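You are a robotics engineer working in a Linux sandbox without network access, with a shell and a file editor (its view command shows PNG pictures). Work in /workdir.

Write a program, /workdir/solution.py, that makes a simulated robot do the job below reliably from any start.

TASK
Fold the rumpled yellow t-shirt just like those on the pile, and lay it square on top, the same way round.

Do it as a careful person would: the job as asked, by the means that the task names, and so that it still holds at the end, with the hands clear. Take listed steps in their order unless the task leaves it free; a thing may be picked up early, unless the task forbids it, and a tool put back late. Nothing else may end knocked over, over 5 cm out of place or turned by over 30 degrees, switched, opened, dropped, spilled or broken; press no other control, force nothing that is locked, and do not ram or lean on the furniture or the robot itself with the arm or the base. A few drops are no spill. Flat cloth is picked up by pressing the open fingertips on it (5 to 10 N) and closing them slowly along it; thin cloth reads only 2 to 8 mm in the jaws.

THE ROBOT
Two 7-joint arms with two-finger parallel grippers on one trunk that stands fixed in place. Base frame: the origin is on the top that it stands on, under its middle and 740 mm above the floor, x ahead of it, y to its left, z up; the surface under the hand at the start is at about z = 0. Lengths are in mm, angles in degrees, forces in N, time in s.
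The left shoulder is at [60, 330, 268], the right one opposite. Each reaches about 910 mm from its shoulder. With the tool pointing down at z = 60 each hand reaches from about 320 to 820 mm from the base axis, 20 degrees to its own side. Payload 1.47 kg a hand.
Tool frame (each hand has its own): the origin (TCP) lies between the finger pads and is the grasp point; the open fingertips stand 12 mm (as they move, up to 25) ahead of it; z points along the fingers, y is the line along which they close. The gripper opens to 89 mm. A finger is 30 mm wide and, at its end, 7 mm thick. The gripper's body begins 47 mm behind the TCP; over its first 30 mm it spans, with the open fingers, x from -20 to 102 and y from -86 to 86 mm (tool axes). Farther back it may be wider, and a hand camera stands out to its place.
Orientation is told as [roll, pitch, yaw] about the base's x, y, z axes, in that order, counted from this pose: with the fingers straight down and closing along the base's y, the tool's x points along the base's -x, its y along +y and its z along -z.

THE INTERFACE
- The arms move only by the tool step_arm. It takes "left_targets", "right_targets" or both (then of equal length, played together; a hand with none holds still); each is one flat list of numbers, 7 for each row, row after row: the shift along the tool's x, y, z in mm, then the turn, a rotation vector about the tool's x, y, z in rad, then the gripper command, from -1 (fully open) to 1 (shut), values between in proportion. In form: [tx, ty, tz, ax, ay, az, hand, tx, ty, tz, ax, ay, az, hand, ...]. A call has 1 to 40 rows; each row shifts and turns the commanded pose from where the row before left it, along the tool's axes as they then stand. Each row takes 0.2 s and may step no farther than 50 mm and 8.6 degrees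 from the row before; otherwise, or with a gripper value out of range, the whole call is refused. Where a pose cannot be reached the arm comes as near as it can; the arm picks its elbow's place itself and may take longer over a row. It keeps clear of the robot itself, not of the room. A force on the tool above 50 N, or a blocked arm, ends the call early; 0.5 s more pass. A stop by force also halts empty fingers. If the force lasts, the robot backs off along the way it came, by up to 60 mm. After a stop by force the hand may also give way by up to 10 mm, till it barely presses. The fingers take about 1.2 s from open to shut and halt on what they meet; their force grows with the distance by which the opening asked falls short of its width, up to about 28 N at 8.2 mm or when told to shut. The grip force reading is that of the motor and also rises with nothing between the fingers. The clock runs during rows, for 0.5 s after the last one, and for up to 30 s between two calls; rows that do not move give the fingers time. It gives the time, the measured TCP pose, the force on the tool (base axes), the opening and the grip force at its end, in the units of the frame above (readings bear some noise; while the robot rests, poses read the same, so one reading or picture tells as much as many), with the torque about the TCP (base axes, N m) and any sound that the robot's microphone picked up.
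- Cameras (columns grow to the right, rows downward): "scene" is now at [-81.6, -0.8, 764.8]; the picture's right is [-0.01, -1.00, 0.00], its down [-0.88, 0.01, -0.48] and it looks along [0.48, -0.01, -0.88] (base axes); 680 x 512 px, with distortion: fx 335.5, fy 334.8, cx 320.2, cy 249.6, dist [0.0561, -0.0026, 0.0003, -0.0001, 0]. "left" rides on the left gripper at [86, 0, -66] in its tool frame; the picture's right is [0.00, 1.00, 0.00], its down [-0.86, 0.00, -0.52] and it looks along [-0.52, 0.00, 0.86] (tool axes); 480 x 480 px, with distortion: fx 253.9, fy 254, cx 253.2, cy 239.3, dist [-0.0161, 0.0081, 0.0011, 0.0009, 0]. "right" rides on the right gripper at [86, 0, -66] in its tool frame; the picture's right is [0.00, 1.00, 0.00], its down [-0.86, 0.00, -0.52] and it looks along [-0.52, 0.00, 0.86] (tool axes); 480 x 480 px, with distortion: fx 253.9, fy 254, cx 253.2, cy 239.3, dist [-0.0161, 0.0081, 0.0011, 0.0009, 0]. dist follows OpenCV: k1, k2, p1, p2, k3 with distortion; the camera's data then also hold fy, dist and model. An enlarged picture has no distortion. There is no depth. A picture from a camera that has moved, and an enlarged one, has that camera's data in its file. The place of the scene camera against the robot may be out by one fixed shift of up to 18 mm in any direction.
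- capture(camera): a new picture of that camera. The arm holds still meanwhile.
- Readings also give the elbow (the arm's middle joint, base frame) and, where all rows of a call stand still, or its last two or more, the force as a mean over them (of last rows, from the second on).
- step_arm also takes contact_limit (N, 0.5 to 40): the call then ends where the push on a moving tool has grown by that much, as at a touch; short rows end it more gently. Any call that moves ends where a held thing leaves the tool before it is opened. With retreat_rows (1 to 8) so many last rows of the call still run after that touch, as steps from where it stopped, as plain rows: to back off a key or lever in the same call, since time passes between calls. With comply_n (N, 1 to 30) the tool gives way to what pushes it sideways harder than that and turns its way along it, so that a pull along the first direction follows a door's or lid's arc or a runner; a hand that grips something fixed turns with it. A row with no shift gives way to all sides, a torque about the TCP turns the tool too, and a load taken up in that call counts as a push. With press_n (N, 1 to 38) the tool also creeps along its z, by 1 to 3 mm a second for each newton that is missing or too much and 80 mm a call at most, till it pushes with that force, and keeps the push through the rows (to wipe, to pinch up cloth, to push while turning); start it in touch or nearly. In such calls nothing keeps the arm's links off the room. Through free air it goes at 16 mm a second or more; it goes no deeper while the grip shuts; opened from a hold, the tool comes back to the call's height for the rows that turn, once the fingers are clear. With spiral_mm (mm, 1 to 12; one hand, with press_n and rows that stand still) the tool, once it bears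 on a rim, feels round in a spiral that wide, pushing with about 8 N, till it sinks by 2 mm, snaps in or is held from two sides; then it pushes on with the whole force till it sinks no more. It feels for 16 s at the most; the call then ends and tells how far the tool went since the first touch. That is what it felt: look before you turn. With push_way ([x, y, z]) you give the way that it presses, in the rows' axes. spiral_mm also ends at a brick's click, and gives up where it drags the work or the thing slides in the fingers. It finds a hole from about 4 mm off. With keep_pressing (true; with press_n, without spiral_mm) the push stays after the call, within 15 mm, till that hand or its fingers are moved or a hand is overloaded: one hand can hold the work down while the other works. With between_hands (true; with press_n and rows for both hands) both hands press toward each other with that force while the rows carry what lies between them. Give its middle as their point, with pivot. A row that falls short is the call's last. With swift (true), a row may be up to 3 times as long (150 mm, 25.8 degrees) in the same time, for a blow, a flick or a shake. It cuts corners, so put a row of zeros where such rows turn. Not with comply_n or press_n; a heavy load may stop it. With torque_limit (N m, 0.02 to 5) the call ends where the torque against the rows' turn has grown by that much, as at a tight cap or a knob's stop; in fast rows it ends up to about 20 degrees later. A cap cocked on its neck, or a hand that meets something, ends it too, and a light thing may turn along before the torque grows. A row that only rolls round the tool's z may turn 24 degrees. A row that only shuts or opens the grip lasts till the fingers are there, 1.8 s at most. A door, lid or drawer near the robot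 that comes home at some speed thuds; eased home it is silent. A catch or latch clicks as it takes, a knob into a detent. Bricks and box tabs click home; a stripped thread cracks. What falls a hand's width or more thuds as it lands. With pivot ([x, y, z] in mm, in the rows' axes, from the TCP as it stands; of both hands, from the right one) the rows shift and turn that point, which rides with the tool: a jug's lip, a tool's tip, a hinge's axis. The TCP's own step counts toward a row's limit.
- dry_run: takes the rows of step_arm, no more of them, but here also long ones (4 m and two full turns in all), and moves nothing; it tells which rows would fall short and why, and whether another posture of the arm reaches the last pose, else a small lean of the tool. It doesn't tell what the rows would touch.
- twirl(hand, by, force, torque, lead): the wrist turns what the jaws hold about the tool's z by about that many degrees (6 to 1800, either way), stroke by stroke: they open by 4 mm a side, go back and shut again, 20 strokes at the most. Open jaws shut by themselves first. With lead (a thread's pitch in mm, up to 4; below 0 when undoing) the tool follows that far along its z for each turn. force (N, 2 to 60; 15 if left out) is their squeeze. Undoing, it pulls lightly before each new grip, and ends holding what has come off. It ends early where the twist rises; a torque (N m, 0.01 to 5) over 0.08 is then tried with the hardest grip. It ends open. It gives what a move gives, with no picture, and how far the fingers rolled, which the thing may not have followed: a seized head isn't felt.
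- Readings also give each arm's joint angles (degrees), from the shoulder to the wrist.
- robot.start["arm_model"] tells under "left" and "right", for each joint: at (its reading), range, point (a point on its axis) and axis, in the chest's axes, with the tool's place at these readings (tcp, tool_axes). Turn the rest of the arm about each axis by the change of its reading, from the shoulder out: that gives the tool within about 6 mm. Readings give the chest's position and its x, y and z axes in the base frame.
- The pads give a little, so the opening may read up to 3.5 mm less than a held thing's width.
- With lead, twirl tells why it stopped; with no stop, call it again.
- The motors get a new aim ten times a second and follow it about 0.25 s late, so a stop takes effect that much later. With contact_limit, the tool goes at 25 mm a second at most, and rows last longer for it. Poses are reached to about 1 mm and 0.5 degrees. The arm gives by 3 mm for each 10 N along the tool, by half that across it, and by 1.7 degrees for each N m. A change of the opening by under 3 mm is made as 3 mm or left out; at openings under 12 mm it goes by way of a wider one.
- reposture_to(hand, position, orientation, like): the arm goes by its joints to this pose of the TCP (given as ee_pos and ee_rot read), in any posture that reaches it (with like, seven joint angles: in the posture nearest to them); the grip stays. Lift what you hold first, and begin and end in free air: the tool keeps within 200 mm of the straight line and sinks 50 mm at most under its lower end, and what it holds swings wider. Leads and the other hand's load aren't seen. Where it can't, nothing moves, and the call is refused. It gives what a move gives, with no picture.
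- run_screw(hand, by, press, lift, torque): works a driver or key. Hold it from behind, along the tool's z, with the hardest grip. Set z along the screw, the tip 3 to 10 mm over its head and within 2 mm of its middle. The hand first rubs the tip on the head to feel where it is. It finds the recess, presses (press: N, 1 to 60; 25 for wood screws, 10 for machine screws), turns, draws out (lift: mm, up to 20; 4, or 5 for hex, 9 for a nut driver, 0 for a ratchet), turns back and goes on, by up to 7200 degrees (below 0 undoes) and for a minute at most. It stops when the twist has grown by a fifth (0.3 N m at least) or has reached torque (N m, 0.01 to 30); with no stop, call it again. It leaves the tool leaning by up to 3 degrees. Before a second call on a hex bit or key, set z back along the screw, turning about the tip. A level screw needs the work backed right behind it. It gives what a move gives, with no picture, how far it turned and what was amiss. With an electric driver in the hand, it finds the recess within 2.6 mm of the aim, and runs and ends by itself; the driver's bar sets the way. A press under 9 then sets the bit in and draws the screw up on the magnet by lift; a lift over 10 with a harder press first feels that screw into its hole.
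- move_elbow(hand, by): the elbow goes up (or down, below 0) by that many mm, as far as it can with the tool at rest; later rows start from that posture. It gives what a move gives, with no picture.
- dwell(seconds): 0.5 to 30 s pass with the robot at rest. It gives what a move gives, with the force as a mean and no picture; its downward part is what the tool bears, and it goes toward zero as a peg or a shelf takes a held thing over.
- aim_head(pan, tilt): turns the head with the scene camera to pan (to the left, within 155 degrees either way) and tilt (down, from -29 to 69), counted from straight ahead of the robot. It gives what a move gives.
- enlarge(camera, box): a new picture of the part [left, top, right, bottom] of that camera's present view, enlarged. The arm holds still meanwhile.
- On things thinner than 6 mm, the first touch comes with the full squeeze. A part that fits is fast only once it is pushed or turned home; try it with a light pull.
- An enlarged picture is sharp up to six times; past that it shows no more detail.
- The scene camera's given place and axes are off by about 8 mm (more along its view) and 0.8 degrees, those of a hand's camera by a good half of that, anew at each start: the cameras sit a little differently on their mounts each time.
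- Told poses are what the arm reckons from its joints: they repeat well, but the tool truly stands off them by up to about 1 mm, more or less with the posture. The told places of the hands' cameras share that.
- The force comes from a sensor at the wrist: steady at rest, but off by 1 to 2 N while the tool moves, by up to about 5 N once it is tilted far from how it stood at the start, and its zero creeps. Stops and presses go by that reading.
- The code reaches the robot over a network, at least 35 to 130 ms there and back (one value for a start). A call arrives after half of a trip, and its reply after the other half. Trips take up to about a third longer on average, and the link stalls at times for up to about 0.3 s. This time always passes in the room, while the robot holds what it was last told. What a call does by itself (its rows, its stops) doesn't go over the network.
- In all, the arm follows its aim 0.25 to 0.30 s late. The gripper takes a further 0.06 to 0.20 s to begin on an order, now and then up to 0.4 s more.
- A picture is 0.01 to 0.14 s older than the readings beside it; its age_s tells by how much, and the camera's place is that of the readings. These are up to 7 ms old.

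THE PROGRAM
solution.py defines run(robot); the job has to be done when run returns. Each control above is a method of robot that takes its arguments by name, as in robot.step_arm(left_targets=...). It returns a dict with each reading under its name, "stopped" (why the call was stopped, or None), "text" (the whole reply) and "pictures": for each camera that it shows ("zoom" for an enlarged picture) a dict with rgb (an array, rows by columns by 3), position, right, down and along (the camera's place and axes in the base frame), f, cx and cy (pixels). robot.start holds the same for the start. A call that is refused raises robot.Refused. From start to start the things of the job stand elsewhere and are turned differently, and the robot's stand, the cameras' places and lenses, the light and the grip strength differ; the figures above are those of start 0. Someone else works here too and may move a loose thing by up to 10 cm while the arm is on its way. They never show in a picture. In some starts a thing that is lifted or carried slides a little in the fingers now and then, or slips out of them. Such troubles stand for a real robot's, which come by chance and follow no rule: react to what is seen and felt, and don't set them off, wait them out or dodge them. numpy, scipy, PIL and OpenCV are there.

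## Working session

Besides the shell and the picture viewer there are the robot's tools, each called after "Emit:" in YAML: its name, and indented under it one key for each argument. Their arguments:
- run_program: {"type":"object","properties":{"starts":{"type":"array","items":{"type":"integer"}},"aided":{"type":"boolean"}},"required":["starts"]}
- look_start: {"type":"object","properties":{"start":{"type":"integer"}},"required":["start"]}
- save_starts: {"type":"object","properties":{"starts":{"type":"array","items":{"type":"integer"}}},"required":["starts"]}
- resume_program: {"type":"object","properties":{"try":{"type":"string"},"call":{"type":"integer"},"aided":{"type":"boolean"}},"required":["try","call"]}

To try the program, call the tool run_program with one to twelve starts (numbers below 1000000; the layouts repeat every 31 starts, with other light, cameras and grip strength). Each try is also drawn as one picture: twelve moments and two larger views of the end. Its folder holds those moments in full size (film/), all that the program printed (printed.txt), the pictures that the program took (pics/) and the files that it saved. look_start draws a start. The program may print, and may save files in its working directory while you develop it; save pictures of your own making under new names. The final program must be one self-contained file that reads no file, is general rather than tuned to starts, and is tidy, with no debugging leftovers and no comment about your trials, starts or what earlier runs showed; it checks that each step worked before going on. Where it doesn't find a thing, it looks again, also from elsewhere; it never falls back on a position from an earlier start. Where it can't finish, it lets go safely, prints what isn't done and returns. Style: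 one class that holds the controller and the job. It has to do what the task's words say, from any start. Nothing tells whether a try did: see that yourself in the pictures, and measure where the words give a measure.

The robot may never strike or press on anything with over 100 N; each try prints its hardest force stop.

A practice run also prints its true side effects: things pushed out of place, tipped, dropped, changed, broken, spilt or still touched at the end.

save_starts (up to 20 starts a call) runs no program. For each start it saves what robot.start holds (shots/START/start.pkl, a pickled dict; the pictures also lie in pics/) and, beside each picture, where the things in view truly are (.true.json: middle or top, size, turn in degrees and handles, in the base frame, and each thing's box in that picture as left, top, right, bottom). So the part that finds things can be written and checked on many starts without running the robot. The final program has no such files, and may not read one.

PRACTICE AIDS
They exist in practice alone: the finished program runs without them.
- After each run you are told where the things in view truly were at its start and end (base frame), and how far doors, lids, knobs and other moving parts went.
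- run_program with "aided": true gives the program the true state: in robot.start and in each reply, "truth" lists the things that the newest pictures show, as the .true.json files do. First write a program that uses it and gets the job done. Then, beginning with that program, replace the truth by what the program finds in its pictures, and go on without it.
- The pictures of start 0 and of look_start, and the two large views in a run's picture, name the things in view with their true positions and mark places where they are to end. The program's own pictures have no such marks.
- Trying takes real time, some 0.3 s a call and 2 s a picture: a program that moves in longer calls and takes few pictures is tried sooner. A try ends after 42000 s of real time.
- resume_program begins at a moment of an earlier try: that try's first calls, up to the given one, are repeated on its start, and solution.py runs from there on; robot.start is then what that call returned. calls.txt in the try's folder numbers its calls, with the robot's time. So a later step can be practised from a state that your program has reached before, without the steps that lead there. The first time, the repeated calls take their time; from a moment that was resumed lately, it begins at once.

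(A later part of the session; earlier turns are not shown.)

```bash
cd /workdir; ls; ls dev; wc -l dev/*.py
```

```text
dev
pics
runs
shots
solution.py
start0
base.py
col.py
core.py
core_v1.py
e1.py
e2.py
e3.py
e4.py
geo.py
job.py
kin.py
layouts.pkl
ld.py
log.py
maps.py
mklay.py
mock.py
mont.py
p1.py
pics.py
t1.py
t2.py
t3.py
t4.py
vis.py
    62 dev/base.py
    10 dev/col.py
   561 dev/core.py
   529 dev/core_v1.py
    13 dev/e1.py
    46 dev/e2.py
    30 dev/e3.py
    86 dev/e4.py
    21 dev/geo.py
   278 dev/job.py
    44 dev/kin.py
    14 dev/ld.py
    25 dev/log.py
    13 dev/maps.py
    20 dev/mklay.py
   181 dev/mock.py
    15 dev/mont.py
    35 dev/p1.py
    10 dev/pics.py
    18 dev/t1.py
    18 dev/t2.py
    16 dev/t3.py
    15 dev/t4.py
    25 dev/vis.py
  2085 total
```

```bash
cd /workdir/dev; cat core.py
```

```text
"""Spread out a rumpled t-shirt, fold it like those on the pile and lay it on top."""
import cv2
import numpy as np
from scipy import ndimage, optimize
from scipy.spatial.transform import Rotation

HANDS = ("left", "right")
OTHER = {"left": "right", "right": "left"}
SIDE = {"left": 1, "right": -1}
SHOULDER = {"left": np.array([60.0, 330.0]), "right": np.array([60.0, -330.0])}
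SHOULDER_Z = 268.0
OPEN = 88.8                 # widest opening of the jaws
TIP = 24.5                  # how far nearly shut fingertips stand ahead of the TCP
CELL = 2.0                  # size of a cell in the plan views of the table
PLAN_CORNER = np.array([-100.0, -800.0])
PLAN_SHAPE = (550, 800)

# The flat shirt, as (from the hem towards the collar, to the left of its middle line).
SHIRT_SIDE = np.array([[0, 159], [258, 160], [255, 200], [338, 253], [392, 138], [427, 62], [440, 50]], float)
SHIRT = np.vstack([SHIRT_SIDE, [[421, 0]], SHIRT_SIDE[::-1] * [1, -1]])
CORNERS = [(kind, SHIRT_SIDE[i] * [1, side], direction * side) for side in (1, -1)
           for kind, i, direction in (("hem", 0, 135), ("sleeve", 3, 73), ("cuff", 2, 153))]
FOLDED_SIZE = (216.0, 175.0)
DAISY_OFFSET = 46.0
FOLDED_OUTLINE = np.array([[-0.5, -0.5], [0.43, -0.5], [0.5, -0.3], [0.5, 0.3], [0.43, 0.5], [-0.5, 0.5]])


def unit(degrees):
    a = np.radians(degrees)
    return np.stack([np.cos(a), np.sin(a)], -1)


def bearing(v):
    v = np.asarray(v, float)
    return np.degrees(np.arctan2(v[..., 1], v[..., 0]))


def wrap(degrees):
    return (degrees + 180.0) % 360.0 - 180.0


def length(v):
    return np.linalg.norm(v, axis=-1)


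def at_height(points, z):
    points = np.asarray(points, float)
    return np.concatenate([points, np.broadcast_to(z, points.shape[:-1])[..., None]], -1)


def placed(points, origin, direction):
    """Points given as (ahead, to the left) in a frame at origin that faces direction."""
    points = np.asarray(points, float)
    return origin + points[..., :1] * unit(direction) + points[..., 1:] * unit(direction + 90)


def local(points, origin, direction):
    """The reverse of placed."""
    return placed(np.asarray(points, float) - origin, 0, -direction)


def rim_points(polygon, spacing):
    """Evenly spaced points along a clockwise polygon, and the outward direction at each."""
    sides = np.roll(polygon, -1, 0) - polygon
    ends = np.cumsum(length(sides))
    way = np.arange(spacing / 2, ends[-1], spacing)
    side = np.searchsorted(ends, way)
    return polygon[side] + sides[side] * (1 - (ends[side] - way) / length(sides)[side])[:, None], bearing(sides)[side] + 90


class GiveUp(Exception):
    """The job cannot go on."""


class Lost(Exception):
    """A step did not work; the shirt has to be taken up afresh."""


class ShirtFolder:
    def __init__(self, robot):
        self.robot = robot
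        self.reading = robot.start
        self.pose = {}
        self.command = {}
        self.camera_error = np.zeros(6)
        self.scene = robot.start["pictures"]["scene"]
        cells = np.stack(np.indices(PLAN_SHAPE), -1)
        self.grid = PLAN_CORNER + CELL * cells
        self.table = None
        self.pile = None
        self.outward = {}
        self.room = self.clear = None
        self.ease, self.aloft = {}, {}

    def note(self, *words):
        pass

    # ------------------------------------------------------------------ arms
    # A pose is [x, y, z, heading, lean x, lean y, opening]. The heading is the
    # side that the hand's camera is on, the jaws close across it, and the lean
    # is how far the fingers point away from straight down.

    @staticmethod
    def reach_lean(hand, points):
        """The least lean, along the arm, with which the wrist gets behind these points."""
        offset = points[..., :2] - SHOULDER[hand]
        radius = length(offset)
        angles = np.radians(np.arange(0.0, 80.0, 0.25))
        out = radius[..., None] - 247 * np.sin(angles) - 76 * np.cos(angles)
        up = points[..., 2:3] - SHOULDER_Z + 247 * np.cos(angles) - 76 * np.sin(angles)
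        lean = np.degrees(angles[np.argmin(np.maximum(np.hypot(out, up), 628), -1)])
        lean = lean - np.clip(0.45 * (190 - radius), 0, 35)
        return offset / radius[..., None] * lean[..., None]

    def attitude(self, hand, poses):
        lean = np.radians(poses[:, 4:6] + self.reach_lean(hand, poses[:, :3]))
        tilt = Rotation.from_rotvec(np.c_[lean[:, 1], -lean[:, 0], np.zeros(len(lean))])
        return tilt * Rotation.from_euler("z", poses[:, 3], degrees=True) * Rotation.from_euler("x", np.pi)

    def measured(self, hand):
        turn = Rotation.from_euler("xyz", self.reading[hand + "_ee_rot"], degrees=True)
        return np.array(self.reading[hand + "_ee_pos"], float), turn * Rotation.from_euler("y", np.pi)

    def adopt(self, hand):
        """Take the measured pose for the commanded one."""
        position, turn = self.measured(hand)
        fingers = turn.apply([0, 0, 1])
        lean = unit(bearing(fingers)) * np.degrees(np.arccos(np.clip(-fingers[2], -1, 1)))
        upright = Rotation.from_rotvec(np.radians([-lean[1], lean[0], 0])) * turn
        arm = bearing(position[:2] - SHOULDER[hand])
        guess = self.pose[hand][3] if hand in self.pose else arm + SIDE[hand] * self.reading[hand + "_joint angles"][6]
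        heading = guess + wrap(bearing(upright.apply([1, 0, 0])) - guess)
        opening = self.pose[hand][6] if hand in self.pose else OPEN
        self.pose[hand] = np.r_[position, heading, lean - self.reach_lean(hand, position), opening]
        self.command[hand] = position, turn

    def goal(self, hand, xy=None, z=None, heading=None, lean=None, opening=None, start=None):
        """The hand's present pose (or start) with some parts changed."""
        pose = np.array(self.pose[hand] if start is None else start)
        for part, value in ((np.s_[:2], xy), (2, z), (3, heading), (np.s_[4:6], lean), (6, opening)):
            if value is not None:
                pose[part] = value
        return pose

    def sample(self, paths, steps):
        """Cut paths of equally many poses into rows that step no farther than allowed."""
        rows = {hand: [] for hand in paths}
        for leg, step in enumerate(np.broadcast_to(steps, len(next(iter(paths.values()))))):
            turn = np.radians(min(8.2 * max(step, 46) / 46, 24))
            share = np.linspace(0, 1, 41)[:, None]
            ends = {hand: (path[leg - 1] if leg else self.pose[hand], path[leg]) for hand, path in paths.items()}
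            cost = np.full(40, 1e-6)
            for hand, (a, b) in ends.items():
                poses = a + share * (b - a)
                turns = self.attitude(hand, poses)
                cost = np.maximum(cost, length(np.diff(poses[:, :3], axis=0)) / step)
                cost = np.maximum(cost, (turns[:-1].inv() * turns[1:]).magnitude() / turn)
            total = np.r_[0, np.cumsum(cost)]
            count = int(np.ceil(total[-1] - 1e-3)) or 1
            share = np.interp(np.arange(1, count + 1) / count * total[-1], total, share[:, 0])[:, None]
            for hand, (a, b) in ends.items():
                rows[hand].extend(a + share * (b - a))
        return {hand: np.array(poses) for hand, poses in rows.items()}

    def targets(self, hand, poses):
        position, turn = self.command[hand]
        turns = Rotation.concatenate([turn, self.attitude(hand, poses)])
        back = turns[:-1].inv()
        shifts = back.apply(np.diff(np.vstack([position, poses[:, :3]]), axis=0))
        grip = np.clip(1 - 2 * poses[:, 6] / OPEN, -1, 1)
        return np.c_[shifts, (back * turns[1:]).as_rotvec(), grip].ravel().tolist()

    def move(self, paths, steps=46, **options):
        """Move the hands through their poses, together. Returns why the move stopped, or None.

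        The steps are the length of a row, for all legs of the paths or for each.
        """
        rows = self.sample({hand: np.atleast_2d(path) for hand, path in paths.items()}, steps)
        if np.max(steps) > 46:
            options["swift"] = True
        for first in range(0, len(next(iter(rows.values()))), 40):
            part = {hand: poses[first:first + 40] for hand, poses in rows.items()}
            self.reading = self.robot.step_arm(
                **{hand + "_targets": self.targets(hand, poses) for hand, poses in part.items()}, **options)
            stopped = self.reading["stopped"]
            self.miss = {}
            for hand, poses in part.items():
                self.pose[hand] = poses[-1].copy()
                self.command[hand] = poses[-1, :3].copy(), self.attitude(hand, poses[-1:])[0]
                position, turn = self.measured(hand)
                self.miss[hand] = length(position - poses[-1, :3])
                twist = np.degrees((turn.inv() * self.command[hand][1]).magnitude())
                pushed = length(self.force(hand)) > 4
                if stopped or "press_n" in options or self.miss[hand] > (12 if pushed else 2) or twist > 3:
                    self.adopt(hand)
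            self.note("move", part, options)
            if stopped:
                return stopped
        return None

    def travel(self, paths, steps=46):
        """A move that has to arrive."""
        ends = {hand: np.atleast_2d(path)[-1] for hand, path in paths.items()}
        stopped = self.move(paths, steps)
        if stopped or any(length(self.measured(hand)[0] - end[:3]) > 15 for hand, end in ends.items()):
            raise Lost(stopped or "a hand did not get to its place")

    def force(self, hand):
        return np.array(self.reading[hand + "_wrist_force"], float)

    def holds(self, hand):
        return self.pose[hand][6] < 1 and self.reading[hand + "_gripper_width"] > 0.7

    def parked(self, hand):
        return np.array([370, 340 * SIDE[hand], 330, 0, 0, 0, 50.0])

    def set_posture(self, hand):
        """Bring the arm to its parking place with the elbow up and the wrist unwound."""
        try:
            self.reading = self.robot.reposture_to(hand=hand, position=self.parked(hand)[:3].tolist(),
                                                   orientation=[0, 0, 180], like=[0, -31, 0, 129, 0, 82, 0])
        except self.robot.Refused as refusal:
            self.note("refused", refusal)
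            self.adopt(hand)
            self.move({hand: self.parked(hand)})
        else:
            self.pose[hand] = self.goal(hand, opening=self.reading[hand + "_gripper_width"], start=self.parked(hand))
            self.adopt(hand)

    @staticmethod
    def twist(hand, pose):
        """How far the wrist is wound from its middle."""
        return pose[3] - bearing(pose[:2] - SHOULDER[hand])

    # --------------------------------------------------------------- cameras

    def project(self, picture, points, error=None):
        """Where points of the base frame show in a picture of the scene camera."""
        error = self.camera_error if error is None else error
        axes = np.array([picture["right"], picture["down"], picture["along"]], float)
        axes = axes @ Rotation.from_rotvec(error[3:]).as_matrix().T
        seen = (np.asarray(points, float) - picture["position"] - error[:3]) @ axes.T
        depth = np.maximum(seen[..., 2], 1.0)
        x, y = np.clip(seen[..., 0] / depth, -1.8, 1.8), np.clip(seen[..., 1] / depth, -1.8, 1.8)
        if picture.get("dist") is not None:
            k1, k2, p1, p2, k3 = picture["dist"]
            r = x * x + y * y
            gain = 1 + r * (k1 + r * (k2 + r * k3))
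            x, y = (x * gain + 2 * p1 * x * y + p2 * (r + 2 * x * x),
                    y * gain + 2 * p2 * x * y + p1 * (r + 2 * y * y))
        return np.stack([picture["f"] * x + picture["cx"], picture.get("fy", picture["f"]) * y + picture["cy"]], -1)

    def resample(self, picture, points):
        pixels = self.project(picture, points).astype(np.float32)
        return cv2.remap(picture["rgb"], pixels[..., 0], pixels[..., 1], cv2.INTER_LINEAR)

    def zoom(self, points):
        """An enlarged picture that takes in these points."""
        pixels = self.project(self.scene, points).reshape(-1, 2)
        size = np.array(self.scene["rgb"].shape[1::-1])
        low = np.clip(pixels.min(0), 0, size - 60)
        high = np.clip(pixels.max(0), low + 60, size)
        picture = self.robot.enlarge(camera="scene", box=np.r_[low, high].astype(int).tolist())["pictures"]["zoom"]
        self.note("zoom")
        return picture

    def plan_view(self, picture, z=4.0):
        """The picture laid out on the level at height z; rows run along x, columns along y."""
        return self.resample(picture, at_height(self.grid, z))

    def shadow(self, points, z):
        """Where the scene camera sees points against the level at height z."""
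        eye = np.asarray(self.scene["position"]) + self.camera_error[:3]
        points = np.asarray(points, float)
        return eye[:2] + (points[..., :2] - eye[:2]) * (eye[2] - z) / (eye[2] - points[..., 2:3])

    @staticmethod
    def lookup(plan, points):
        cells = (np.asarray(points, float) - PLAN_CORNER) / CELL
        return ndimage.map_coordinates(plan, cells.reshape(-1, 2).T, output=float, order=1,
                                       mode="nearest").reshape(cells.shape[:-1])

    @staticmethod
    def fill(polygon):
        mask = np.zeros(PLAN_SHAPE, np.uint8)
        cells = (np.asarray(polygon) - PLAN_CORNER)[:, ::-1] / CELL
        return cv2.fillPoly(mask, [np.round(cells * 16).astype(np.int32)], 1, shift=4) > 0

    @staticmethod
    def hull(points):
        return cv2.convexHull(np.asarray(points, np.float32))[:, 0].astype(float)

    @staticmethod
    def inside_by(mask):
        """Distance to the edge of a mask, positive inside."""
        inside, outside = (cv2.distanceTransform(m.astype(np.uint8), cv2.DIST_L2, 5) for m in (mask, ~mask))
        return np.clip(CELL * (inside - outside) - np.where(mask, 0.5, -0.5) * CELL, -2000, 2000)

    @staticmethod
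    def largest(mask):
        labels, count = ndimage.label(mask)
        return labels == 1 + np.argmax(np.bincount(labels.ravel(), minlength=2)[1:]) if count else mask

    def find_fingertips(self, hand, picture):
        """The pixel at which the end of the shut, black fingers shows, or None."""
        position, turn = self.measured(hand)
        across, ahead = np.meshgrid(np.arange(-75.0, 76), np.arange(-75.0, 76), indexing="ij")
        frame = turn.as_matrix()
        points = position + across[..., None] * frame[:, 0] + (ahead + TIP)[..., None] * frame[:, 2]
        light = np.log(self.resample(picture, points).max(-1).astype(np.float32) + 25)
        u, v = np.meshgrid(np.arange(-24, 25), np.arange(-26, 11), indexing="ij")
        finger = np.clip(np.maximum(np.abs(u) - 15, v) + 0.5, 0, 1).astype(np.float32)
        match = cv2.matchTemplate(light, finger, cv2.TM_CCOEFF_NORMED)
        row, column = np.unravel_index(np.argmax(match), match.shape)
        self.note("fingertip", hand, match.max(), row + 24 - 75, column + 26 - 75)
        if match.max() < 0.75:
            return None
        return position + TIP * frame[:, 2], self.project(picture, points[row + 24, column + 26])

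    def calibrate(self):
        """Show the fingertips to the scene camera and correct its place and aim by them."""
        sights = []
        for x, y, z in ((420, 230, 150), (285, 110, 140), (430, 90, 130)):
            poses = {}
            for hand in HANDS:
                position = np.array([x, y * SIDE[hand], z], float)
                ray = position - self.scene["position"]
                ray /= length(ray)
                inward = np.r_[unit(-70 * SIDE[hand]), 0.0]
                fingers = inward - ray * (inward @ ray)
                fingers /= length(fingers)
                lean = unit(bearing(fingers)) * np.degrees(np.arccos(-fingers[2]))
                upright = Rotation.from_rotvec(np.radians([-lean[1], lean[0], 0]))
                heading = wrap(2 * bearing(upright.apply(np.cross(ray, fingers)))) / 2
                poses[hand] = np.r_[position, heading, lean, 0]
            self.move(poses, 110)
            picture = self.zoom([poses[hand][:3] + [d, d, 0] for hand in HANDS for d in (-90, 90)])
            sights += [(picture, *sight) for hand in HANDS if (sight := self.find_fingertips(hand, picture))]
        if len(sights) < 2:
            raise GiveUp("the scene camera does not show the fingertips")
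        spread = np.r_[10, 10, 12, np.radians([0.6, 0.6, 0.6])]

        def misfit(scaled):
            errors = [(self.project(picture, tip, scaled * spread) - pixel) * 800 / picture["f"]
                      for picture, tip, pixel in sights]
            return np.r_[np.ravel(errors), scaled]

        fit = optimize.least_squares(misfit, np.zeros(6), loss="soft_l1", f_scale=2)
        self.camera_error = fit.x * spread
        self.note("calibration", np.round(fit.fun, 1), np.round(self.camera_error, 3))

    # ---------------------------------------------------------------- seeing

    @staticmethod
    def hues(rgb):
        """How much redder than green and how much greener than blue each pixel is, and its brightness."""
        light = np.log(cv2.GaussianBlur(rgb.astype(np.float32), (0, 0), 0.7) + 4)
        return light[..., 0] - light[..., 1], light[..., 1] - light[..., 2], light.max(-1)

    def colours(self, rgb):
        """Masks of the yellow cloth and of the daisy's white petals and red middle."""
        red, green, light = self.hues(rgb)
        wood_red, wood_green, wood_light = self.wood
        glare = np.maximum(light - 5.42, 0)
        red, green, light = red - wood_red, green - wood_green, light - wood_light
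        yellow = (green - 0.5 * red > np.maximum(0.2 - 0.27 * light, 0.08) - glare) & (light > -1.7)
        white = (red + green < -0.3 * (wood_red + wood_green)) & (light > -0.6)
        heart = (red - green > 0.35) & (red > 0.12) & (light > -0.7)
        return yellow, white, heart

    def find_table(self, picture):
        """Learn the table top's colour and find the straight edges where it ends against the darker floor."""
        red, green, light = self.hues(self.plan_view(picture, 0))
        near = (length(self.grid - [300, 0]) < 260) & (green - 0.5 * red < 0.4) & (red > 0.05) & (light > 3.8)
        self.wood = np.array([np.median(layer[near]) for layer in (red, green, light)])
        red, green, light = (cv2.GaussianBlur(layer - mean, (0, 0), 1.5)
                             for layer, mean in zip((red, green, light), self.wood))
        wood = (np.abs(red - 0.5 * green) < 0.09) & (np.abs(green) < 0.2) & (light > -0.9)
        wood = cv2.morphologyEx(wood.astype(np.uint8), cv2.MORPH_OPEN, np.ones((7, 7), np.uint8))
        floor = (red - 0.5 * green > 0.12) | (light < -1.0)
        rim = (cv2.dilate(wood, np.ones((3, 3), np.uint8)) > wood) & (ndimage.distance_transform_edt(~floor) < 5)
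        smooth = cv2.GaussianBlur(wood.astype(np.float32), (0, 0), 3)
        outward = bearing(-np.stack(np.gradient(smooth), -1)[rim])
        points = self.grid[rim] - [250, 0]

        def edge(direction):
            offsets = points[np.abs(wrap(outward - direction)) < 15] @ unit(direction)
            counts = np.convolve(np.bincount((offsets[offsets > 150] / 3).astype(int), minlength=3), [1, 1, 1], "same")
            return counts.max(), 3 * np.argmax(counts) + 1.5

        turn = max(np.arange(0, 90, 0.5), key=lambda a: sum(edge(a + 90 * k)[0] for k in range(4)))
        self.table = np.full(PLAN_SHAPE, 500.0)
        for direction in turn + 90 * np.arange(4):
            support, offset = edge(direction)
            self.note("edge", direction, support, offset)
            if support * CELL > 120:
                self.table = np.minimum(self.table, offset - (self.grid - [250, 0]) @ unit(direction))
        if self.table.min() == 500:
            raise GiveUp("the table's edges are not in sight")

    def pile_outline(self, pile):
        """The outline of the pile as the scene camera sees it against the level of its top."""
        x, y, direction, height = pile
        corners = placed(FOLDED_OUTLINE * FOLDED_SIZE, np.array([x, y]), direction)
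        return self.hull(np.vstack([corners, self.shadow(at_height(corners, 8.0), height)]))

    def find_daisies(self, white, heart):
        labels, _ = ndimage.label(heart & (self.table > 0))
        found = []
        for label in np.flatnonzero(np.bincount(labels.ravel())[1:] * CELL ** 2 > 300) + 1:
            daisy = self.grid[labels == label].mean(0)
            if self.lookup(white, daisy + 30 * unit(np.arange(0, 360, 10))).mean() > 0.7:
                found.append(daisy)
        return found

    def find_pile(self, picture, height):
        """The pile as [x, y, direction of the collar, height], or None."""
        yellow, white, heart = self.colours(self.plan_view(picture, height))
        best, best_quality = None, 0.45
        for daisy in self.find_daisies(white, heart):
            cloth = cv2.GaussianBlur((yellow | (length(self.grid - daisy) < 56)).astype(np.float32), (0, 0), 1.2)

            def contrast(place, margin):
                outline = self.pile_outline(np.r_[place, height])
                rim, outward = rim_points(outline[::-1], 8)
                across = margin * unit(outward)
                step = self.lookup(cloth, rim - across) - self.lookup(cloth, rim + across)
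                return step.mean() - 0.01 * length(placed([-DAISY_OFFSET, 0], place[:2], place[2]) - daisy)

            place = max((np.r_[daisy + DAISY_OFFSET * unit(a), a] for a in range(0, 360, 5)),
                        key=lambda guess: contrast(guess, 9))
            for margin in (7, 4):
                place = optimize.minimize(lambda guess: -contrast(guess, margin), place, method="Nelder-Mead", options={
                    "initial_simplex": place + np.vstack([np.zeros(3), np.diag([4, 4, 3])]),
                    "xatol": 0.4, "fatol": 0.002}).x
            quality = contrast(place, 10)
            self.note("pile", np.round(place, 1), round(quality, 2), "daisy", daisy.round())
            if quality > best_quality:
                best, best_quality = np.r_[place, height], quality
        return best

    def arm_balls(self, hand, pose):
        """Balls [x, y, z, radius] that roughly fill the arm and hand at a pose, the elbow being up."""
        frame = self.attitude(hand, pose[None])[0].as_matrix()
        jaw = pose[6] / 2
        parts = np.array([[0, jaw, 5, 18], [0, -jaw, 5, 18], [0, jaw / 2 + 28, -45, 28], [0, -jaw / 2 - 28, -45, 28],
                          [0, 0, -80, 42], [0, 0, -130, 44], [0, 0, -185, 46], [0, 0, -247, 52],
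                          [88, 0, -70, 24], [60, 0, -110, 16], [-50, 0, -120, 26]], float)
        parts[:, :3] = pose[:3] + parts[:, :3] @ frame.T
        shoulder = np.r_[SHOULDER[hand], SHOULDER_Z]
        along = np.r_[unit(bearing(parts[7, :2] - SHOULDER[hand])), 0]
        wrist = parts[7, :3] - 76 * np.cross(np.cross(frame[:, 2], along), frame[:, 2])
        span = np.clip(length(wrist - shoulder), 60, 648)
        rise = np.arctan2(wrist[2] - SHOULDER_Z, (wrist - shoulder) @ along)
        rise += np.arccos((298 ** 2 + span ** 2 - 351 ** 2) / (2 * 298 * span))
        elbow = shoulder + 298 * (np.cos(rise) * along + [0, 0, np.sin(rise)])
        links = [np.c_[np.linspace(a, b, 5), np.full(5, radius)] for a, b, radius in
                 ((wrist, elbow, 56), (elbow, shoulder, 66), (shoulder, shoulder * [1, 1, 0], 72))]
        return np.vstack([parts, *links])

    def clearance(self, poses):
        """The least gap between the two arms, and between a hand and the camera's post."""
        left, right = (self.arm_balls(hand, poses.get(hand, self.pose[hand])) for hand in HANDS)
        gap = (length(left[:, None, :3] - right[:, :3]) - left[:, None, 3] - right[:, 3]).min()
        hands = np.vstack([left[:12], right[:12]])
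        return min(gap, (length(hands[:, :2] - [20, 0]) - hands[:, 3]).min() - 55)

    def hidden(self, z=4.0):
        """The part of the level at height z that the arms hide from the scene camera."""
        mask = np.zeros(PLAN_SHAPE, np.uint8)
        eye = self.scene["position"][2]
        for hand in HANDS:
            balls = self.arm_balls(hand, self.pose[hand])
            for ball in balls[balls[:, 2] < eye - 150]:
                centre = self.shadow(ball[:3], z)
                slant = length(ball[:3] - self.scene["position"]) / (eye - ball[2])
                radius = (ball[3] + 6) * (eye - z) / (eye - ball[2]) / CELL
                axes = int(radius * slant), int(radius)
                angle = 90 - bearing(centre - self.scene["position"][:2])
                cv2.ellipse(mask, tuple(int(c) for c in (centre - PLAN_CORNER)[::-1] / CELL), axes, angle, 0, 360, 1, -1)
        return mask > 0

    def pile_shadow(self, z, margin):
        outline = self.shadow(at_height(self.pile_outline(self.pile), self.pile[3]), z)
        return self.inside_by(self.fill(outline)) > -margin

    def see_shirt(self, picture):
        """Masks of the shirt on the table and of what shows of its daisy."""
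        yellow, white, heart = self.colours(self.plan_view(picture))
        allowed = (self.table > -40) & ~self.pile_shadow(4.0, 10)
        yellow = cv2.morphologyEx((yellow & allowed).astype(np.uint8), cv2.MORPH_OPEN, np.ones((3, 3), np.uint8)) > 0
        hugged = self.inside_by(self.inside_by(yellow) > -60) > 52
        daisy = (white | heart) & hugged & allowed & ~self.hidden()
        daisy = cv2.morphologyEx(daisy.astype(np.uint8), cv2.MORPH_OPEN, np.ones((3, 3), np.uint8)) > 0
        cloth = cv2.morphologyEx((yellow | daisy).astype(np.uint8), cv2.MORPH_CLOSE, np.ones((5, 5), np.uint8)) > 0
        cloth = ndimage.binary_fill_holes(self.largest(cloth))
        return cloth, daisy & cloth

    def outline(self, mask):
        contours, _ = cv2.findContours(mask.astype(np.uint8), cv2.RETR_EXTERNAL, cv2.CHAIN_APPROX_NONE)
        return PLAN_CORNER + CELL * max(contours, key=len)[:, 0, ::-1]

    def tips(self, mask, radius=44):
        """Corners that stick out of a mask, as (point, outward direction, angle), sharpest first."""
        reach = int(radius / CELL)
        offsets = np.indices((2 * reach + 1,) * 2) - reach
        disc = (np.hypot(*offsets) <= reach).astype(np.float32)
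        layers = [cv2.filter2D(mask.astype(np.float32), -1, disc * k / disc.sum()) for k in (1, *offsets)]
        rim = self.outline(mask)
        share, *pull = (self.lookup(layer, rim) for layer in layers)
        found = []
        for i in np.argsort(share):
            if share[i] < 0.42 and all(length(rim[i] - tip[0]) > 50 for tip in found):
                found.append((rim[i], bearing([-pull[0][i], -pull[1][i]]), 360 * share[i]))
        return found

    def match_shirt(self, cloth, guesses, crease=None):
        """Lay the flat shirt's outline so that most of it runs along the cloth's edge.

        Past the crease, given as a point and the direction of the unseen side, the outline may
        leave the cloth. Returns [x, y, direction] of the hem's middle and the length matched.
        """
        depth, seen = self.inside_by(cloth), ~self.hidden() & ~self.pile_shadow(4.0, 14)
        rim, outward = rim_points(SHIRT, 12)
        held = np.array([self.pose[hand][:2] for hand in HANDS if self.holds(hand)]).reshape(-1, 2)

        def score(frames):
            origin, direction = frames[..., None, :2], frames[..., None, 2]
            points, across = placed(rim, origin, direction), 6 * unit(outward + direction)
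            inner, outer = self.lookup(depth, points - across), self.lookup(depth, points + across)
            off = (inner + outer) / 2
            along = np.clip(1.2 - np.abs(off) / 10, 0, 1) * (inner - outer > 9)
            missing = np.clip(-off / 10 - 0.8, 0, 1) * (0.4 if crease is None else
                                                        1.5 * ((points - crease[0]) @ unit(crease[1]) < -40))
            astray = length(local(held, origin, direction)[..., None, :] - rim).min(-1)
            return 12 * ((along - missing) * self.lookup(seen, points)).sum(-1) - 2 * np.maximum(astray - 50, 0).sum(-1)

        frames = np.array(guesses, float)
        frames = frames[np.argsort(-score(frames))[:10]]
        nudges = np.indices((3, 3, 3)).reshape(3, -1).T - 1
        for size in (8, 8, 4, 4, 2, 1):
            middles = placed([220, 0], frames[:, :2], frames[:, 2])[:, None] + size * nudges[:, :2]
            directions = frames[:, 2:] + 0.25 * size * nudges[:, 2]
            trials = np.dstack([placed([-220, 0], middles, directions), directions])
            scores = score(trials)
            frames = trials[np.arange(len(frames)), scores.argmax(1)]
        return frames[scores.max(1).argmax()], scores.max()

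    def see_hanging(self, a, b):
        """The upright plane through a and b: how far the shirt hangs in it, and whether its daisy shows."""
        along, heights = np.meshgrid(np.arange(-120, length(b[:2] - a[:2]) + 120, 3.0), np.arange(a[2], -150, -3.0))
        points = at_height(a[:2] + along[..., None] * unit(bearing(b - a)), heights)
        picture = self.zoom(points[::10, ::10])
        yellow, white, heart = self.colours(self.resample(picture, points))
        yellow &= ~self.lookup(self.pile_shadow(0.0, 12), self.shadow(points, 0.0))
        cloth = self.largest(cv2.morphologyEx(yellow.astype(np.uint8), cv2.MORPH_OPEN, np.ones((3, 3), np.uint8)) > 0)
        if cloth.sum() * 9 < 8000:
            raise Lost("the shirt does not hang from the hands")
        daisy = ndimage.binary_fill_holes(cloth) & (white | heart)
        return a[2] - heights[cloth].min(), daisy.sum() * 9
```

```bash
cd /workdir/dev; cat job.py; cat log.py
```

```text
    def look(self, around):
        """Masks of the shirt and its daisy, from a picture that takes in the given points of the table."""
        around = np.asarray(around, float).reshape(-1, 2)
        corners = np.vstack([around + 70 * np.array(way) for way in ((1, 1), (1, -1), (-1, 1), (-1, -1))])
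        picture = self.zoom(at_height(corners, 0.0))
        cloth, daisy = self.see_shirt(picture)
        self.note("look", picture)
        if cloth.sum() * CELL ** 2 < 12000:
            raise Lost("the shirt is not in sight")
        return cloth, daisy

    # -------------------------------------------------------------- planning

    def map_room(self):
        """Maps of how much room there is for cloth and for each hand, on the table and high above it."""
        footprint = placed(FOLDED_OUTLINE * PILE_SIZE, self.pile[:2], self.pile[2])
        from_pile = -self.inside_by(self.fill(footprint))
        from_post = length(self.grid - [30, 0])
        radius = {hand: length(self.grid - SHOULDER[hand]) for hand in HANDS}
        self.clear = np.minimum.reduce([from_pile - 25, from_post - 75, radius["left"] - 80, radius["right"] - 80])
        self.room = np.minimum.reduce([self.clear, self.table, -self.inside_by(self.pile_shadow(4.0, 25))])
        for hand in HANDS:
            robot = np.minimum(radius[OTHER[hand]] - 220, from_post - 140)
            self.aloft[hand] = np.minimum.reduce([robot, radius[hand] - 150, 740 - radius[hand]])
            self.ease[hand] = np.minimum.reduce([robot, radius[hand] - 165, 705 - radius[hand],
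                                                 from_pile - 60, self.table - 20])

    def best_place(self, directions, margins):
        """The frame [x, y, direction] that leaves the most room, and the least of its margins.

        margins(at) lists the margins, where at(map, points) is the map's least value at points of the frame.
        """
        origins = self.grid[100:420:6, 200:601:6].reshape(-1, 2)
        best = None
        for direction in directions:
            def at(plan, points):
                cells = np.round((placed(points, origins[:, None], direction) - PLAN_CORNER) / CELL).astype(int)
                return plan[np.clip(cells[..., 0], 0, PLAN_SHAPE[0] - 1), np.clip(cells[..., 1], 0, PLAN_SHAPE[1] - 1)].min(-1)

            values = np.array(margins(at))
            cost = (np.maximum(45 - values, 0) ** 2 + 4 * np.minimum(values, 0) ** 2).sum(0)
            cost += 0.01 * origins[:, 1] ** 2 + 0.5 * wrap(direction - np.median(directions)) ** 2
            i = np.argmin(cost)
            if best is None or cost[i] < best[0]:
                best = cost[i], np.r_[origins[i], direction], values[:, i].min()
        self.note("place", best[1], round(best[2]))
        return best[1:]

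    def place_to_draw(self, hand):
        """Where one hand can drag the hanging shirt out, from the frame's origin along its direction."""
        return self.best_place(90 * SIDE[hand] + np.arange(-45, 46, 15), lambda at: [
            at(self.room, [[x, y] for x in (-30, 100, 250) for y in (-110, 110)]),
            at(self.aloft[hand], [[0, 0], [330, 0]]) - 110, at(self.ease[OTHER[hand]], [[60, -60], [60, 60]]) - 40])[0]

    def place_to_drape(self, width, drop):
        """Where the hands can lay the stretched shirt out ahead of themselves."""
        side = width / 2
        return self.best_place(np.arange(-40, 41, 10), lambda at: [
            at(self.room, [[x, y] for x in (0, 0.4 * drop, 0.8 * drop) for y in (-side, 0, side)] + [[drop, 0]]),
            *(at(self.ease[hand], [[0, side * SIDE[hand]]]) - 30 for hand in HANDS),
            *(at(self.ease[hand], [[drop - 20, 0]]) for hand in HANDS),
            *(at(self.aloft[hand], [[drop + 50, side * SIDE[hand]]]) for hand in HANDS)])[0]

    def place_to_fold(self, collar_far):
        """Where the flat shirt can be laid and folded, with its collar towards or away from the robot."""
        def margins(at):
            values = [at(self.room, rim_points(SHIRT, 70)[0]), at(self.room, SHIRT),
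                      at(self.clear, [[470, t] for t in (-190, -90, 0, 90, 190)]) + 20]
            for hand in HANDS:
                side = SIDE[hand] if collar_far else -SIDE[hand]
                values += [at(self.ease[hand], [[14, 145 * side], [14, 80 * side], [395, 80 * side]]),
                           at(self.aloft[hand], [[LAY_WAY, 145 * side]]),
                           np.maximum(*(np.minimum(at(self.ease[near], [[14, 145 * side], [14, 60 * side]]),
                                                   at(self.ease[OTHER[near]], [[335, 235 * side], [335, -20 * side]]))
                                        for near in HANDS))]
            return values + [at(self.ease[self.carrier()], [[215, 0]])]

        return self.best_place((0 if collar_far else 180) + np.arange(-48, 49, 8), margins)

    def carrier(self):
        """The hand that reaches both ends of the pile best."""
        ends = placed([[-95, 0], [135, 0]], self.pile[:2], self.pile[2])
        return min(HANDS, key=lambda hand: length(ends - SHOULDER[hand]).max())

    # -------------------------------------------------------------- handling

    def headings(self, hand, point, direction):
        """The headings at which the jaws close across direction and both fingertips meet the table."""
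        arm = bearing(point - SHOULDER[hand])
        lean = length(self.reach_lean(hand, np.r_[point, TIP]))
        slack = np.degrees(np.arcsin(min(1, 5 / max(lean, 1))))
        twists = wrap(direction - arm + np.array([0, 180]))
        twists += np.clip(wrap(2 * twists) / 2, -slack, slack) - wrap(2 * twists) / 2
        return [arm + twist for twist in twists if abs(twist) < TWIST + 5]

    def facing(self, hand, point, direction, start=None):
        """The heading, reached by the shorter turn, at which the held corner points in direction."""
        heading = (self.pose[hand] if start is None else start)[3]
        arm = bearing(np.asarray(point) - SHOULDER[hand])
        return np.clip(heading + wrap(direction - self.outward[hand] - heading), arm - TWIST, arm + TWIST)

    def grips(self, hand, tip, direction, inset=20, leans=(0,)):
        """The poses in which a hand can pinch a corner that points in direction."""
        point = tip - inset * unit(direction)
        return [np.r_[point + (TIP * np.sin(np.radians(lean))) * unit(direction), TIP + 8, heading,
                      -lean * unit(direction), 50]
                for heading in self.headings(hand, point, direction) for lean in leans]

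    def choose(self, options):
        """From each hand's possible paths, those that keep the arms apart and the wrists least wound."""
        def cost(paths):
            stages = [dict(zip(options, poses)) for poses in zip(*paths)]
            wound = max(abs(self.twist(hand, pose)) for stage in stages for hand, pose in stage.items())
            turned = max(abs(path[0][3] - self.pose[hand][3]) for hand, path in zip(options, paths))
            gap = min(self.clearance(stage) for stage in stages)
            reach = min(self.lookup(self.ease[hand], path[i][:2]) for hand, path in zip(options, paths) for i in (0, -1))
            return (0.3 * wound + 0.1 * turned + 8 * max(wound - TWIST, 0) + 5 * max(25 - gap, 0) + 4 * max(20 - reach, 0)
                    + sum(length(path[0][4:6]) for path in paths))

        choices = [(cost(paths), dict(zip(options, paths))) for paths in itertools.product(*options.values())]
        return min(choices, key=lambda choice: choice[0], default=(np.inf, None))

    def pinch(self, poses, hover=110):
        """Set the open fingertips on the cloth, press, and close them along it."""
        paths = {}
        for hand, pose in poses.items():
            above = self.goal(hand, z=hover, start=pose)
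            paths[hand] = [self.clear_of_cloth(hand, hover), above, above, self.goal(hand, z=pose[2] + 12, start=pose), pose]
        self.travel(paths, [70, 110, 46, 46, 15])
        self.close(poses)
        if not all(self.holds(hand) for hand in poses):
            raise Lost("a pinch caught nothing")

    def clear_of_cloth(self, hand, z):
        """The pose at which a hand is at least at height z, and no nearer to its arm's base than is safe there."""
        offset = self.pose[hand][:2] - SHOULDER[hand]
        point = SHOULDER[hand] + offset * max(1, 175 / length(offset))
        return self.goal(hand, point, max(z, self.pose[hand][2]))

    def close(self, hands):
        for attempt in range(3):
            rows = {hand: [self.goal(hand, opening=share * self.pose[hand][6]) for share in self.closing] for hand in hands}
            if not self.move(rows, press_n=7):
                break
            for hand in hands:
                self.pose[hand][6] = self.reading[hand + "_gripper_width"]
        for hand in hands:
            self.pose[hand][6] = 0

    closing = (1, 1, 0.5, 0, 0)

    def check_hold(self, hands=HANDS):
        if not all(self.holds(hand) for hand in hands):
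            raise Lost("the shirt slipped out of the fingers")

    def release(self, hands=HANDS, opening=45):
        self.move({hand: self.goal(hand, opening=opening) for hand in hands})

    def park(self, hands=HANDS):
        self.move({hand: [self.clear_of_cloth(hand, self.pose[hand][2] + 70 if self.pose[hand][2] < 200 else 0),
                          self.parked(hand)] for hand in hands}, [46, 110])

    # ------------------------------------------------------------- spreading

    def take_corners(self, corners, line=90):
        """Pinch a corner (tip, direction) with each given hand, so that it can be turned away from the other hand."""
        options = {}
        for hand, (tip, direction) in corners.items():
            turn = wrap(line + 90 * SIDE[hand] - 90 - direction)
            options[hand] = [[pose, self.goal(hand, [420, 150 * SIDE[hand]], 400, pose[3] + turn, (0, 0), start=pose)]
                             for pose in self.grips(hand, tip, direction, leans=(0, 20))]
        cost, paths = self.choose(options)
        self.note("take", {hand: np.round(path[0]).tolist() for hand, path in paths.items()}, round(cost))
        for hand, path in paths.items():
            self.outward[hand] = corners[hand][1] - path[0][3]
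        self.pinch({hand: path[0] for hand, path in paths.items()})

    def draw_out(self, cloth):
        """Hang the shirt from its sharpest tip, drag its lower end over the table and pinch that too."""
        tips = [tip for tip in self.tips(cloth) if max(self.lookup(self.ease[hand], tip[0]) for hand in HANDS) > -40]
        if not tips:
            raise GiveUp("the shirt is out of reach")
        tip, direction, _ = tips[0]
        hand = self.first_hand(tip)
        other = OTHER[hand]
        self.take_corners({hand: (tip, direction)})
        start, way = np.split(self.place_to_draw(hand), [2])
        way = way[0]
        self.travel({hand: [self.clear_of_cloth(hand, 240), self.goal(hand, start, 560, self.facing(hand, start, way), (0, 0))]}, 70)
        self.check_hold([hand])
        end = start + 330 * unit(way)
        self.travel({hand: [self.goal(hand, start + 15 * unit(way), 490), self.goal(hand, end, 250)]}, 36)
        self.check_hold([hand])
        cloth, _ = self.look(placed([[-80, -140], [-80, 140], [330, -140], [330, 140]], start, way))
        tip, direction, _ = min(self.tips(cloth), key=lambda tip: tip[0] @ unit(way) + 0.3 * tip[2])
        self.take_corners({other: (tip, direction)})

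    def first_hand(self, tip):
        return max(HANDS, key=lambda hand: self.lookup(self.ease[hand], tip))

    def pair(self, middle, z, line, width, splay=0, start=None):
        """Poses of both hands, width apart on a line that runs from the right hand to the left."""
        poses = {}
        for hand in HANDS:
            point, last = middle + SIDE[hand] * width / 2 * unit(line), start and start[hand]
            heading = self.facing(hand, point, line - 90 + SIDE[hand] * (90 + splay), last)
            poses[hand] = self.goal(hand, point, z, heading, (0, 0))
        return poses

    def span(self):
        return length(self.measured("left")[0] - self.measured("right")[0])

    def hold_up(self):
        """Lift the shirt by both hands and draw it taut. Returns how far it hangs and whether its daisy shows."""
        width = max(self.span() - 15, 190)
        middle, line = placed([200, 0], self.stage[:2], self.stage[2]), self.stage[2] + 90
        top = self.pair(middle, 500, line, width)
        self.travel({hand: [self.clear_of_cloth(hand, 90), top[hand]] for hand in HANDS}, [46, 75])
        self.check_hold()
        self.move(self.pair(middle, 500, line, 560), 5, contact_limit=2.5)
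        self.check_hold()
        drop, daisy = self.see_hanging(self.pose["left"][:3], self.pose["right"][:3])
        self.note("hanging", round(self.span()), drop, daisy)
        return drop, daisy > 600

    def lay(self, frame, line, drop, way, splay):
        """Drag the hanging shirt down over the table, so that it trails from the frame's origin along its direction."""
        width = self.span() - 5
        ahead = self.pair(placed([way, 0], frame[:2], frame[2]), drop + 20, line, width)
        near = self.pair(placed([35, 0], frame[:2], frame[2]), TIP + 22, line, width, splay, ahead)
        last = self.pair(frame[:2], TIP + 10, line, width, splay, near)
        self.travel({hand: [ahead[hand], ahead[hand], near[hand], last[hand]] for hand in HANDS}, [60, 46, 38, 20])
        self.check_hold()

    def drape(self, drop):
        """Lay the stretched shirt out and take a better corner. Returns the hands that then hold a hem corner."""
        width, drop = self.span(), np.clip(drop, 240, 450)
        frame = self.place_to_drape(width, drop - 30)
        self.lay(frame, frame[2] + 90, drop, drop + 40, 20)
        cloth, _ = self.look(placed([[x, y] for x in (0, drop) for y in (-260, 260)], frame[:2], frame[2]))
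        tips = [tip for tip in self.tips(cloth) if local(tip[0], frame[:2], frame[2])[0] > 90
                and not self.lookup(self.hidden(), tip[0] + 10 * unit(tip[1]))]
        if not tips:
            raise Lost("no corner of the shirt lies free")
        guesses = [np.r_[placed(-corner, tip, a), a] for tip, direction, _ in tips[:6]
                   for _, corner, facing in CORNERS for a in direction - facing + np.arange(-18, 19, 6)]
        shirt, matched = self.match_shirt(cloth, guesses, (frame[:2], frame[2] + 180))
        free = {"hem": [], "sleeve": [], "cuff": []}
        for kind, corner, facing in CORNERS if matched > 180 else ():
            free[kind] += [tip[:2] for tip in tips if length(placed(corner, shirt[:2], shirt[2]) - tip[0]) < 30
                           and abs(wrap(shirt[2] + facing - tip[1])) < 35][:1]
        height = {hand: local(self.pose[hand][:2], shirt[:2], shirt[2])[0] for hand in HANDS}
        self.note("match", shirt.round(), round(matched), {k: len(v) for k, v in free.items()}, height)
        return free, height, tips

    def spread(self):
        """Lay the shirt out flat on its face. Returns its frame."""
        self.draw_out(self.look(self.table_points())[0])
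        on_hem = set()
        for _ in range(7):
            drop, face_near = self.hold_up()
            if len(on_hem) == 2:
                return self.lay_flat(face_near)
            free, height, tips = self.drape(drop)
            if len(free["hem"]) == 2:
                corners = dict(zip(HANDS, sorted(free["hem"], key=lambda corner: -corner[0][1])))
                on_hem = set(HANDS)
            elif free["hem"]:
                hand = OTHER[on_hem.pop()] if on_hem else min(HANDS, key=height.get)
                corners = {hand: free["hem"][0]}
                on_hem = set(HANDS) if height[OTHER[hand]] < 110 and self.clean else {hand}
            else:
                farthest = max(tips, key=lambda tip: min(length(tip[0] - self.pose[hand][:2]) for hand in HANDS))
                corners = {min(HANDS, key=height.get): (free["sleeve"] or [farthest[:2]])[0]}
                on_hem = set()
            self.release(corners)
            self.take_corners(corners)
        raise Lost("the shirt's hem did not come free")


import time,builtins
_log=open('log.txt','w')
def print(*a):
    builtins.print(*a,file=_log); _log.flush()
class Logged(ShirtFolder):
    calls=0
    def truth(s):
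        T=s.reading.get('truth') or []
        T=[x for x in T if x['name']=='daisy t-shirt']
        return T[0] if T else None
    def note(s,*w):
        if w[0]=='move':
            L=s.reading
            print(f"t={L['clock']} {w[2] or ''} rows={len(next(iter(w[1].values())))} {'STOP '+L['stopped'][:90] if L['stopped'] else ''}")
            for h,p in w[1].items():
                print('    ',h[0],np.round(p[-1]).astype(int).tolist(),'at',L[h+'_ee_pos'],'miss',round(s.miss[h],1),'F',L[h+'_wrist_force'],'w',L[h+'_gripper_width'],L[h+'_finger_force'],'q',np.round(L[h+'_joint angles']).astype(int).tolist())
        elif w[0]=='zoom':
            t=s.truth()
            print('zoom',(t['own_corners'],t['neck'],t['lies_open']) if t else '')
        else: print(*w)
    def dump(s,name,**k):
        import pickle
        pickle.dump(dict(k,err=s.camera_error,wood=s.wood,pile=s.pile,pose=dict(s.pose),truth=s.truth(),reading={a:b for a,b in s.reading.items() if a!='pictures'},scene=s.scene,table=s.table.astype('f2')),open(name+'.pkl','wb'))
```

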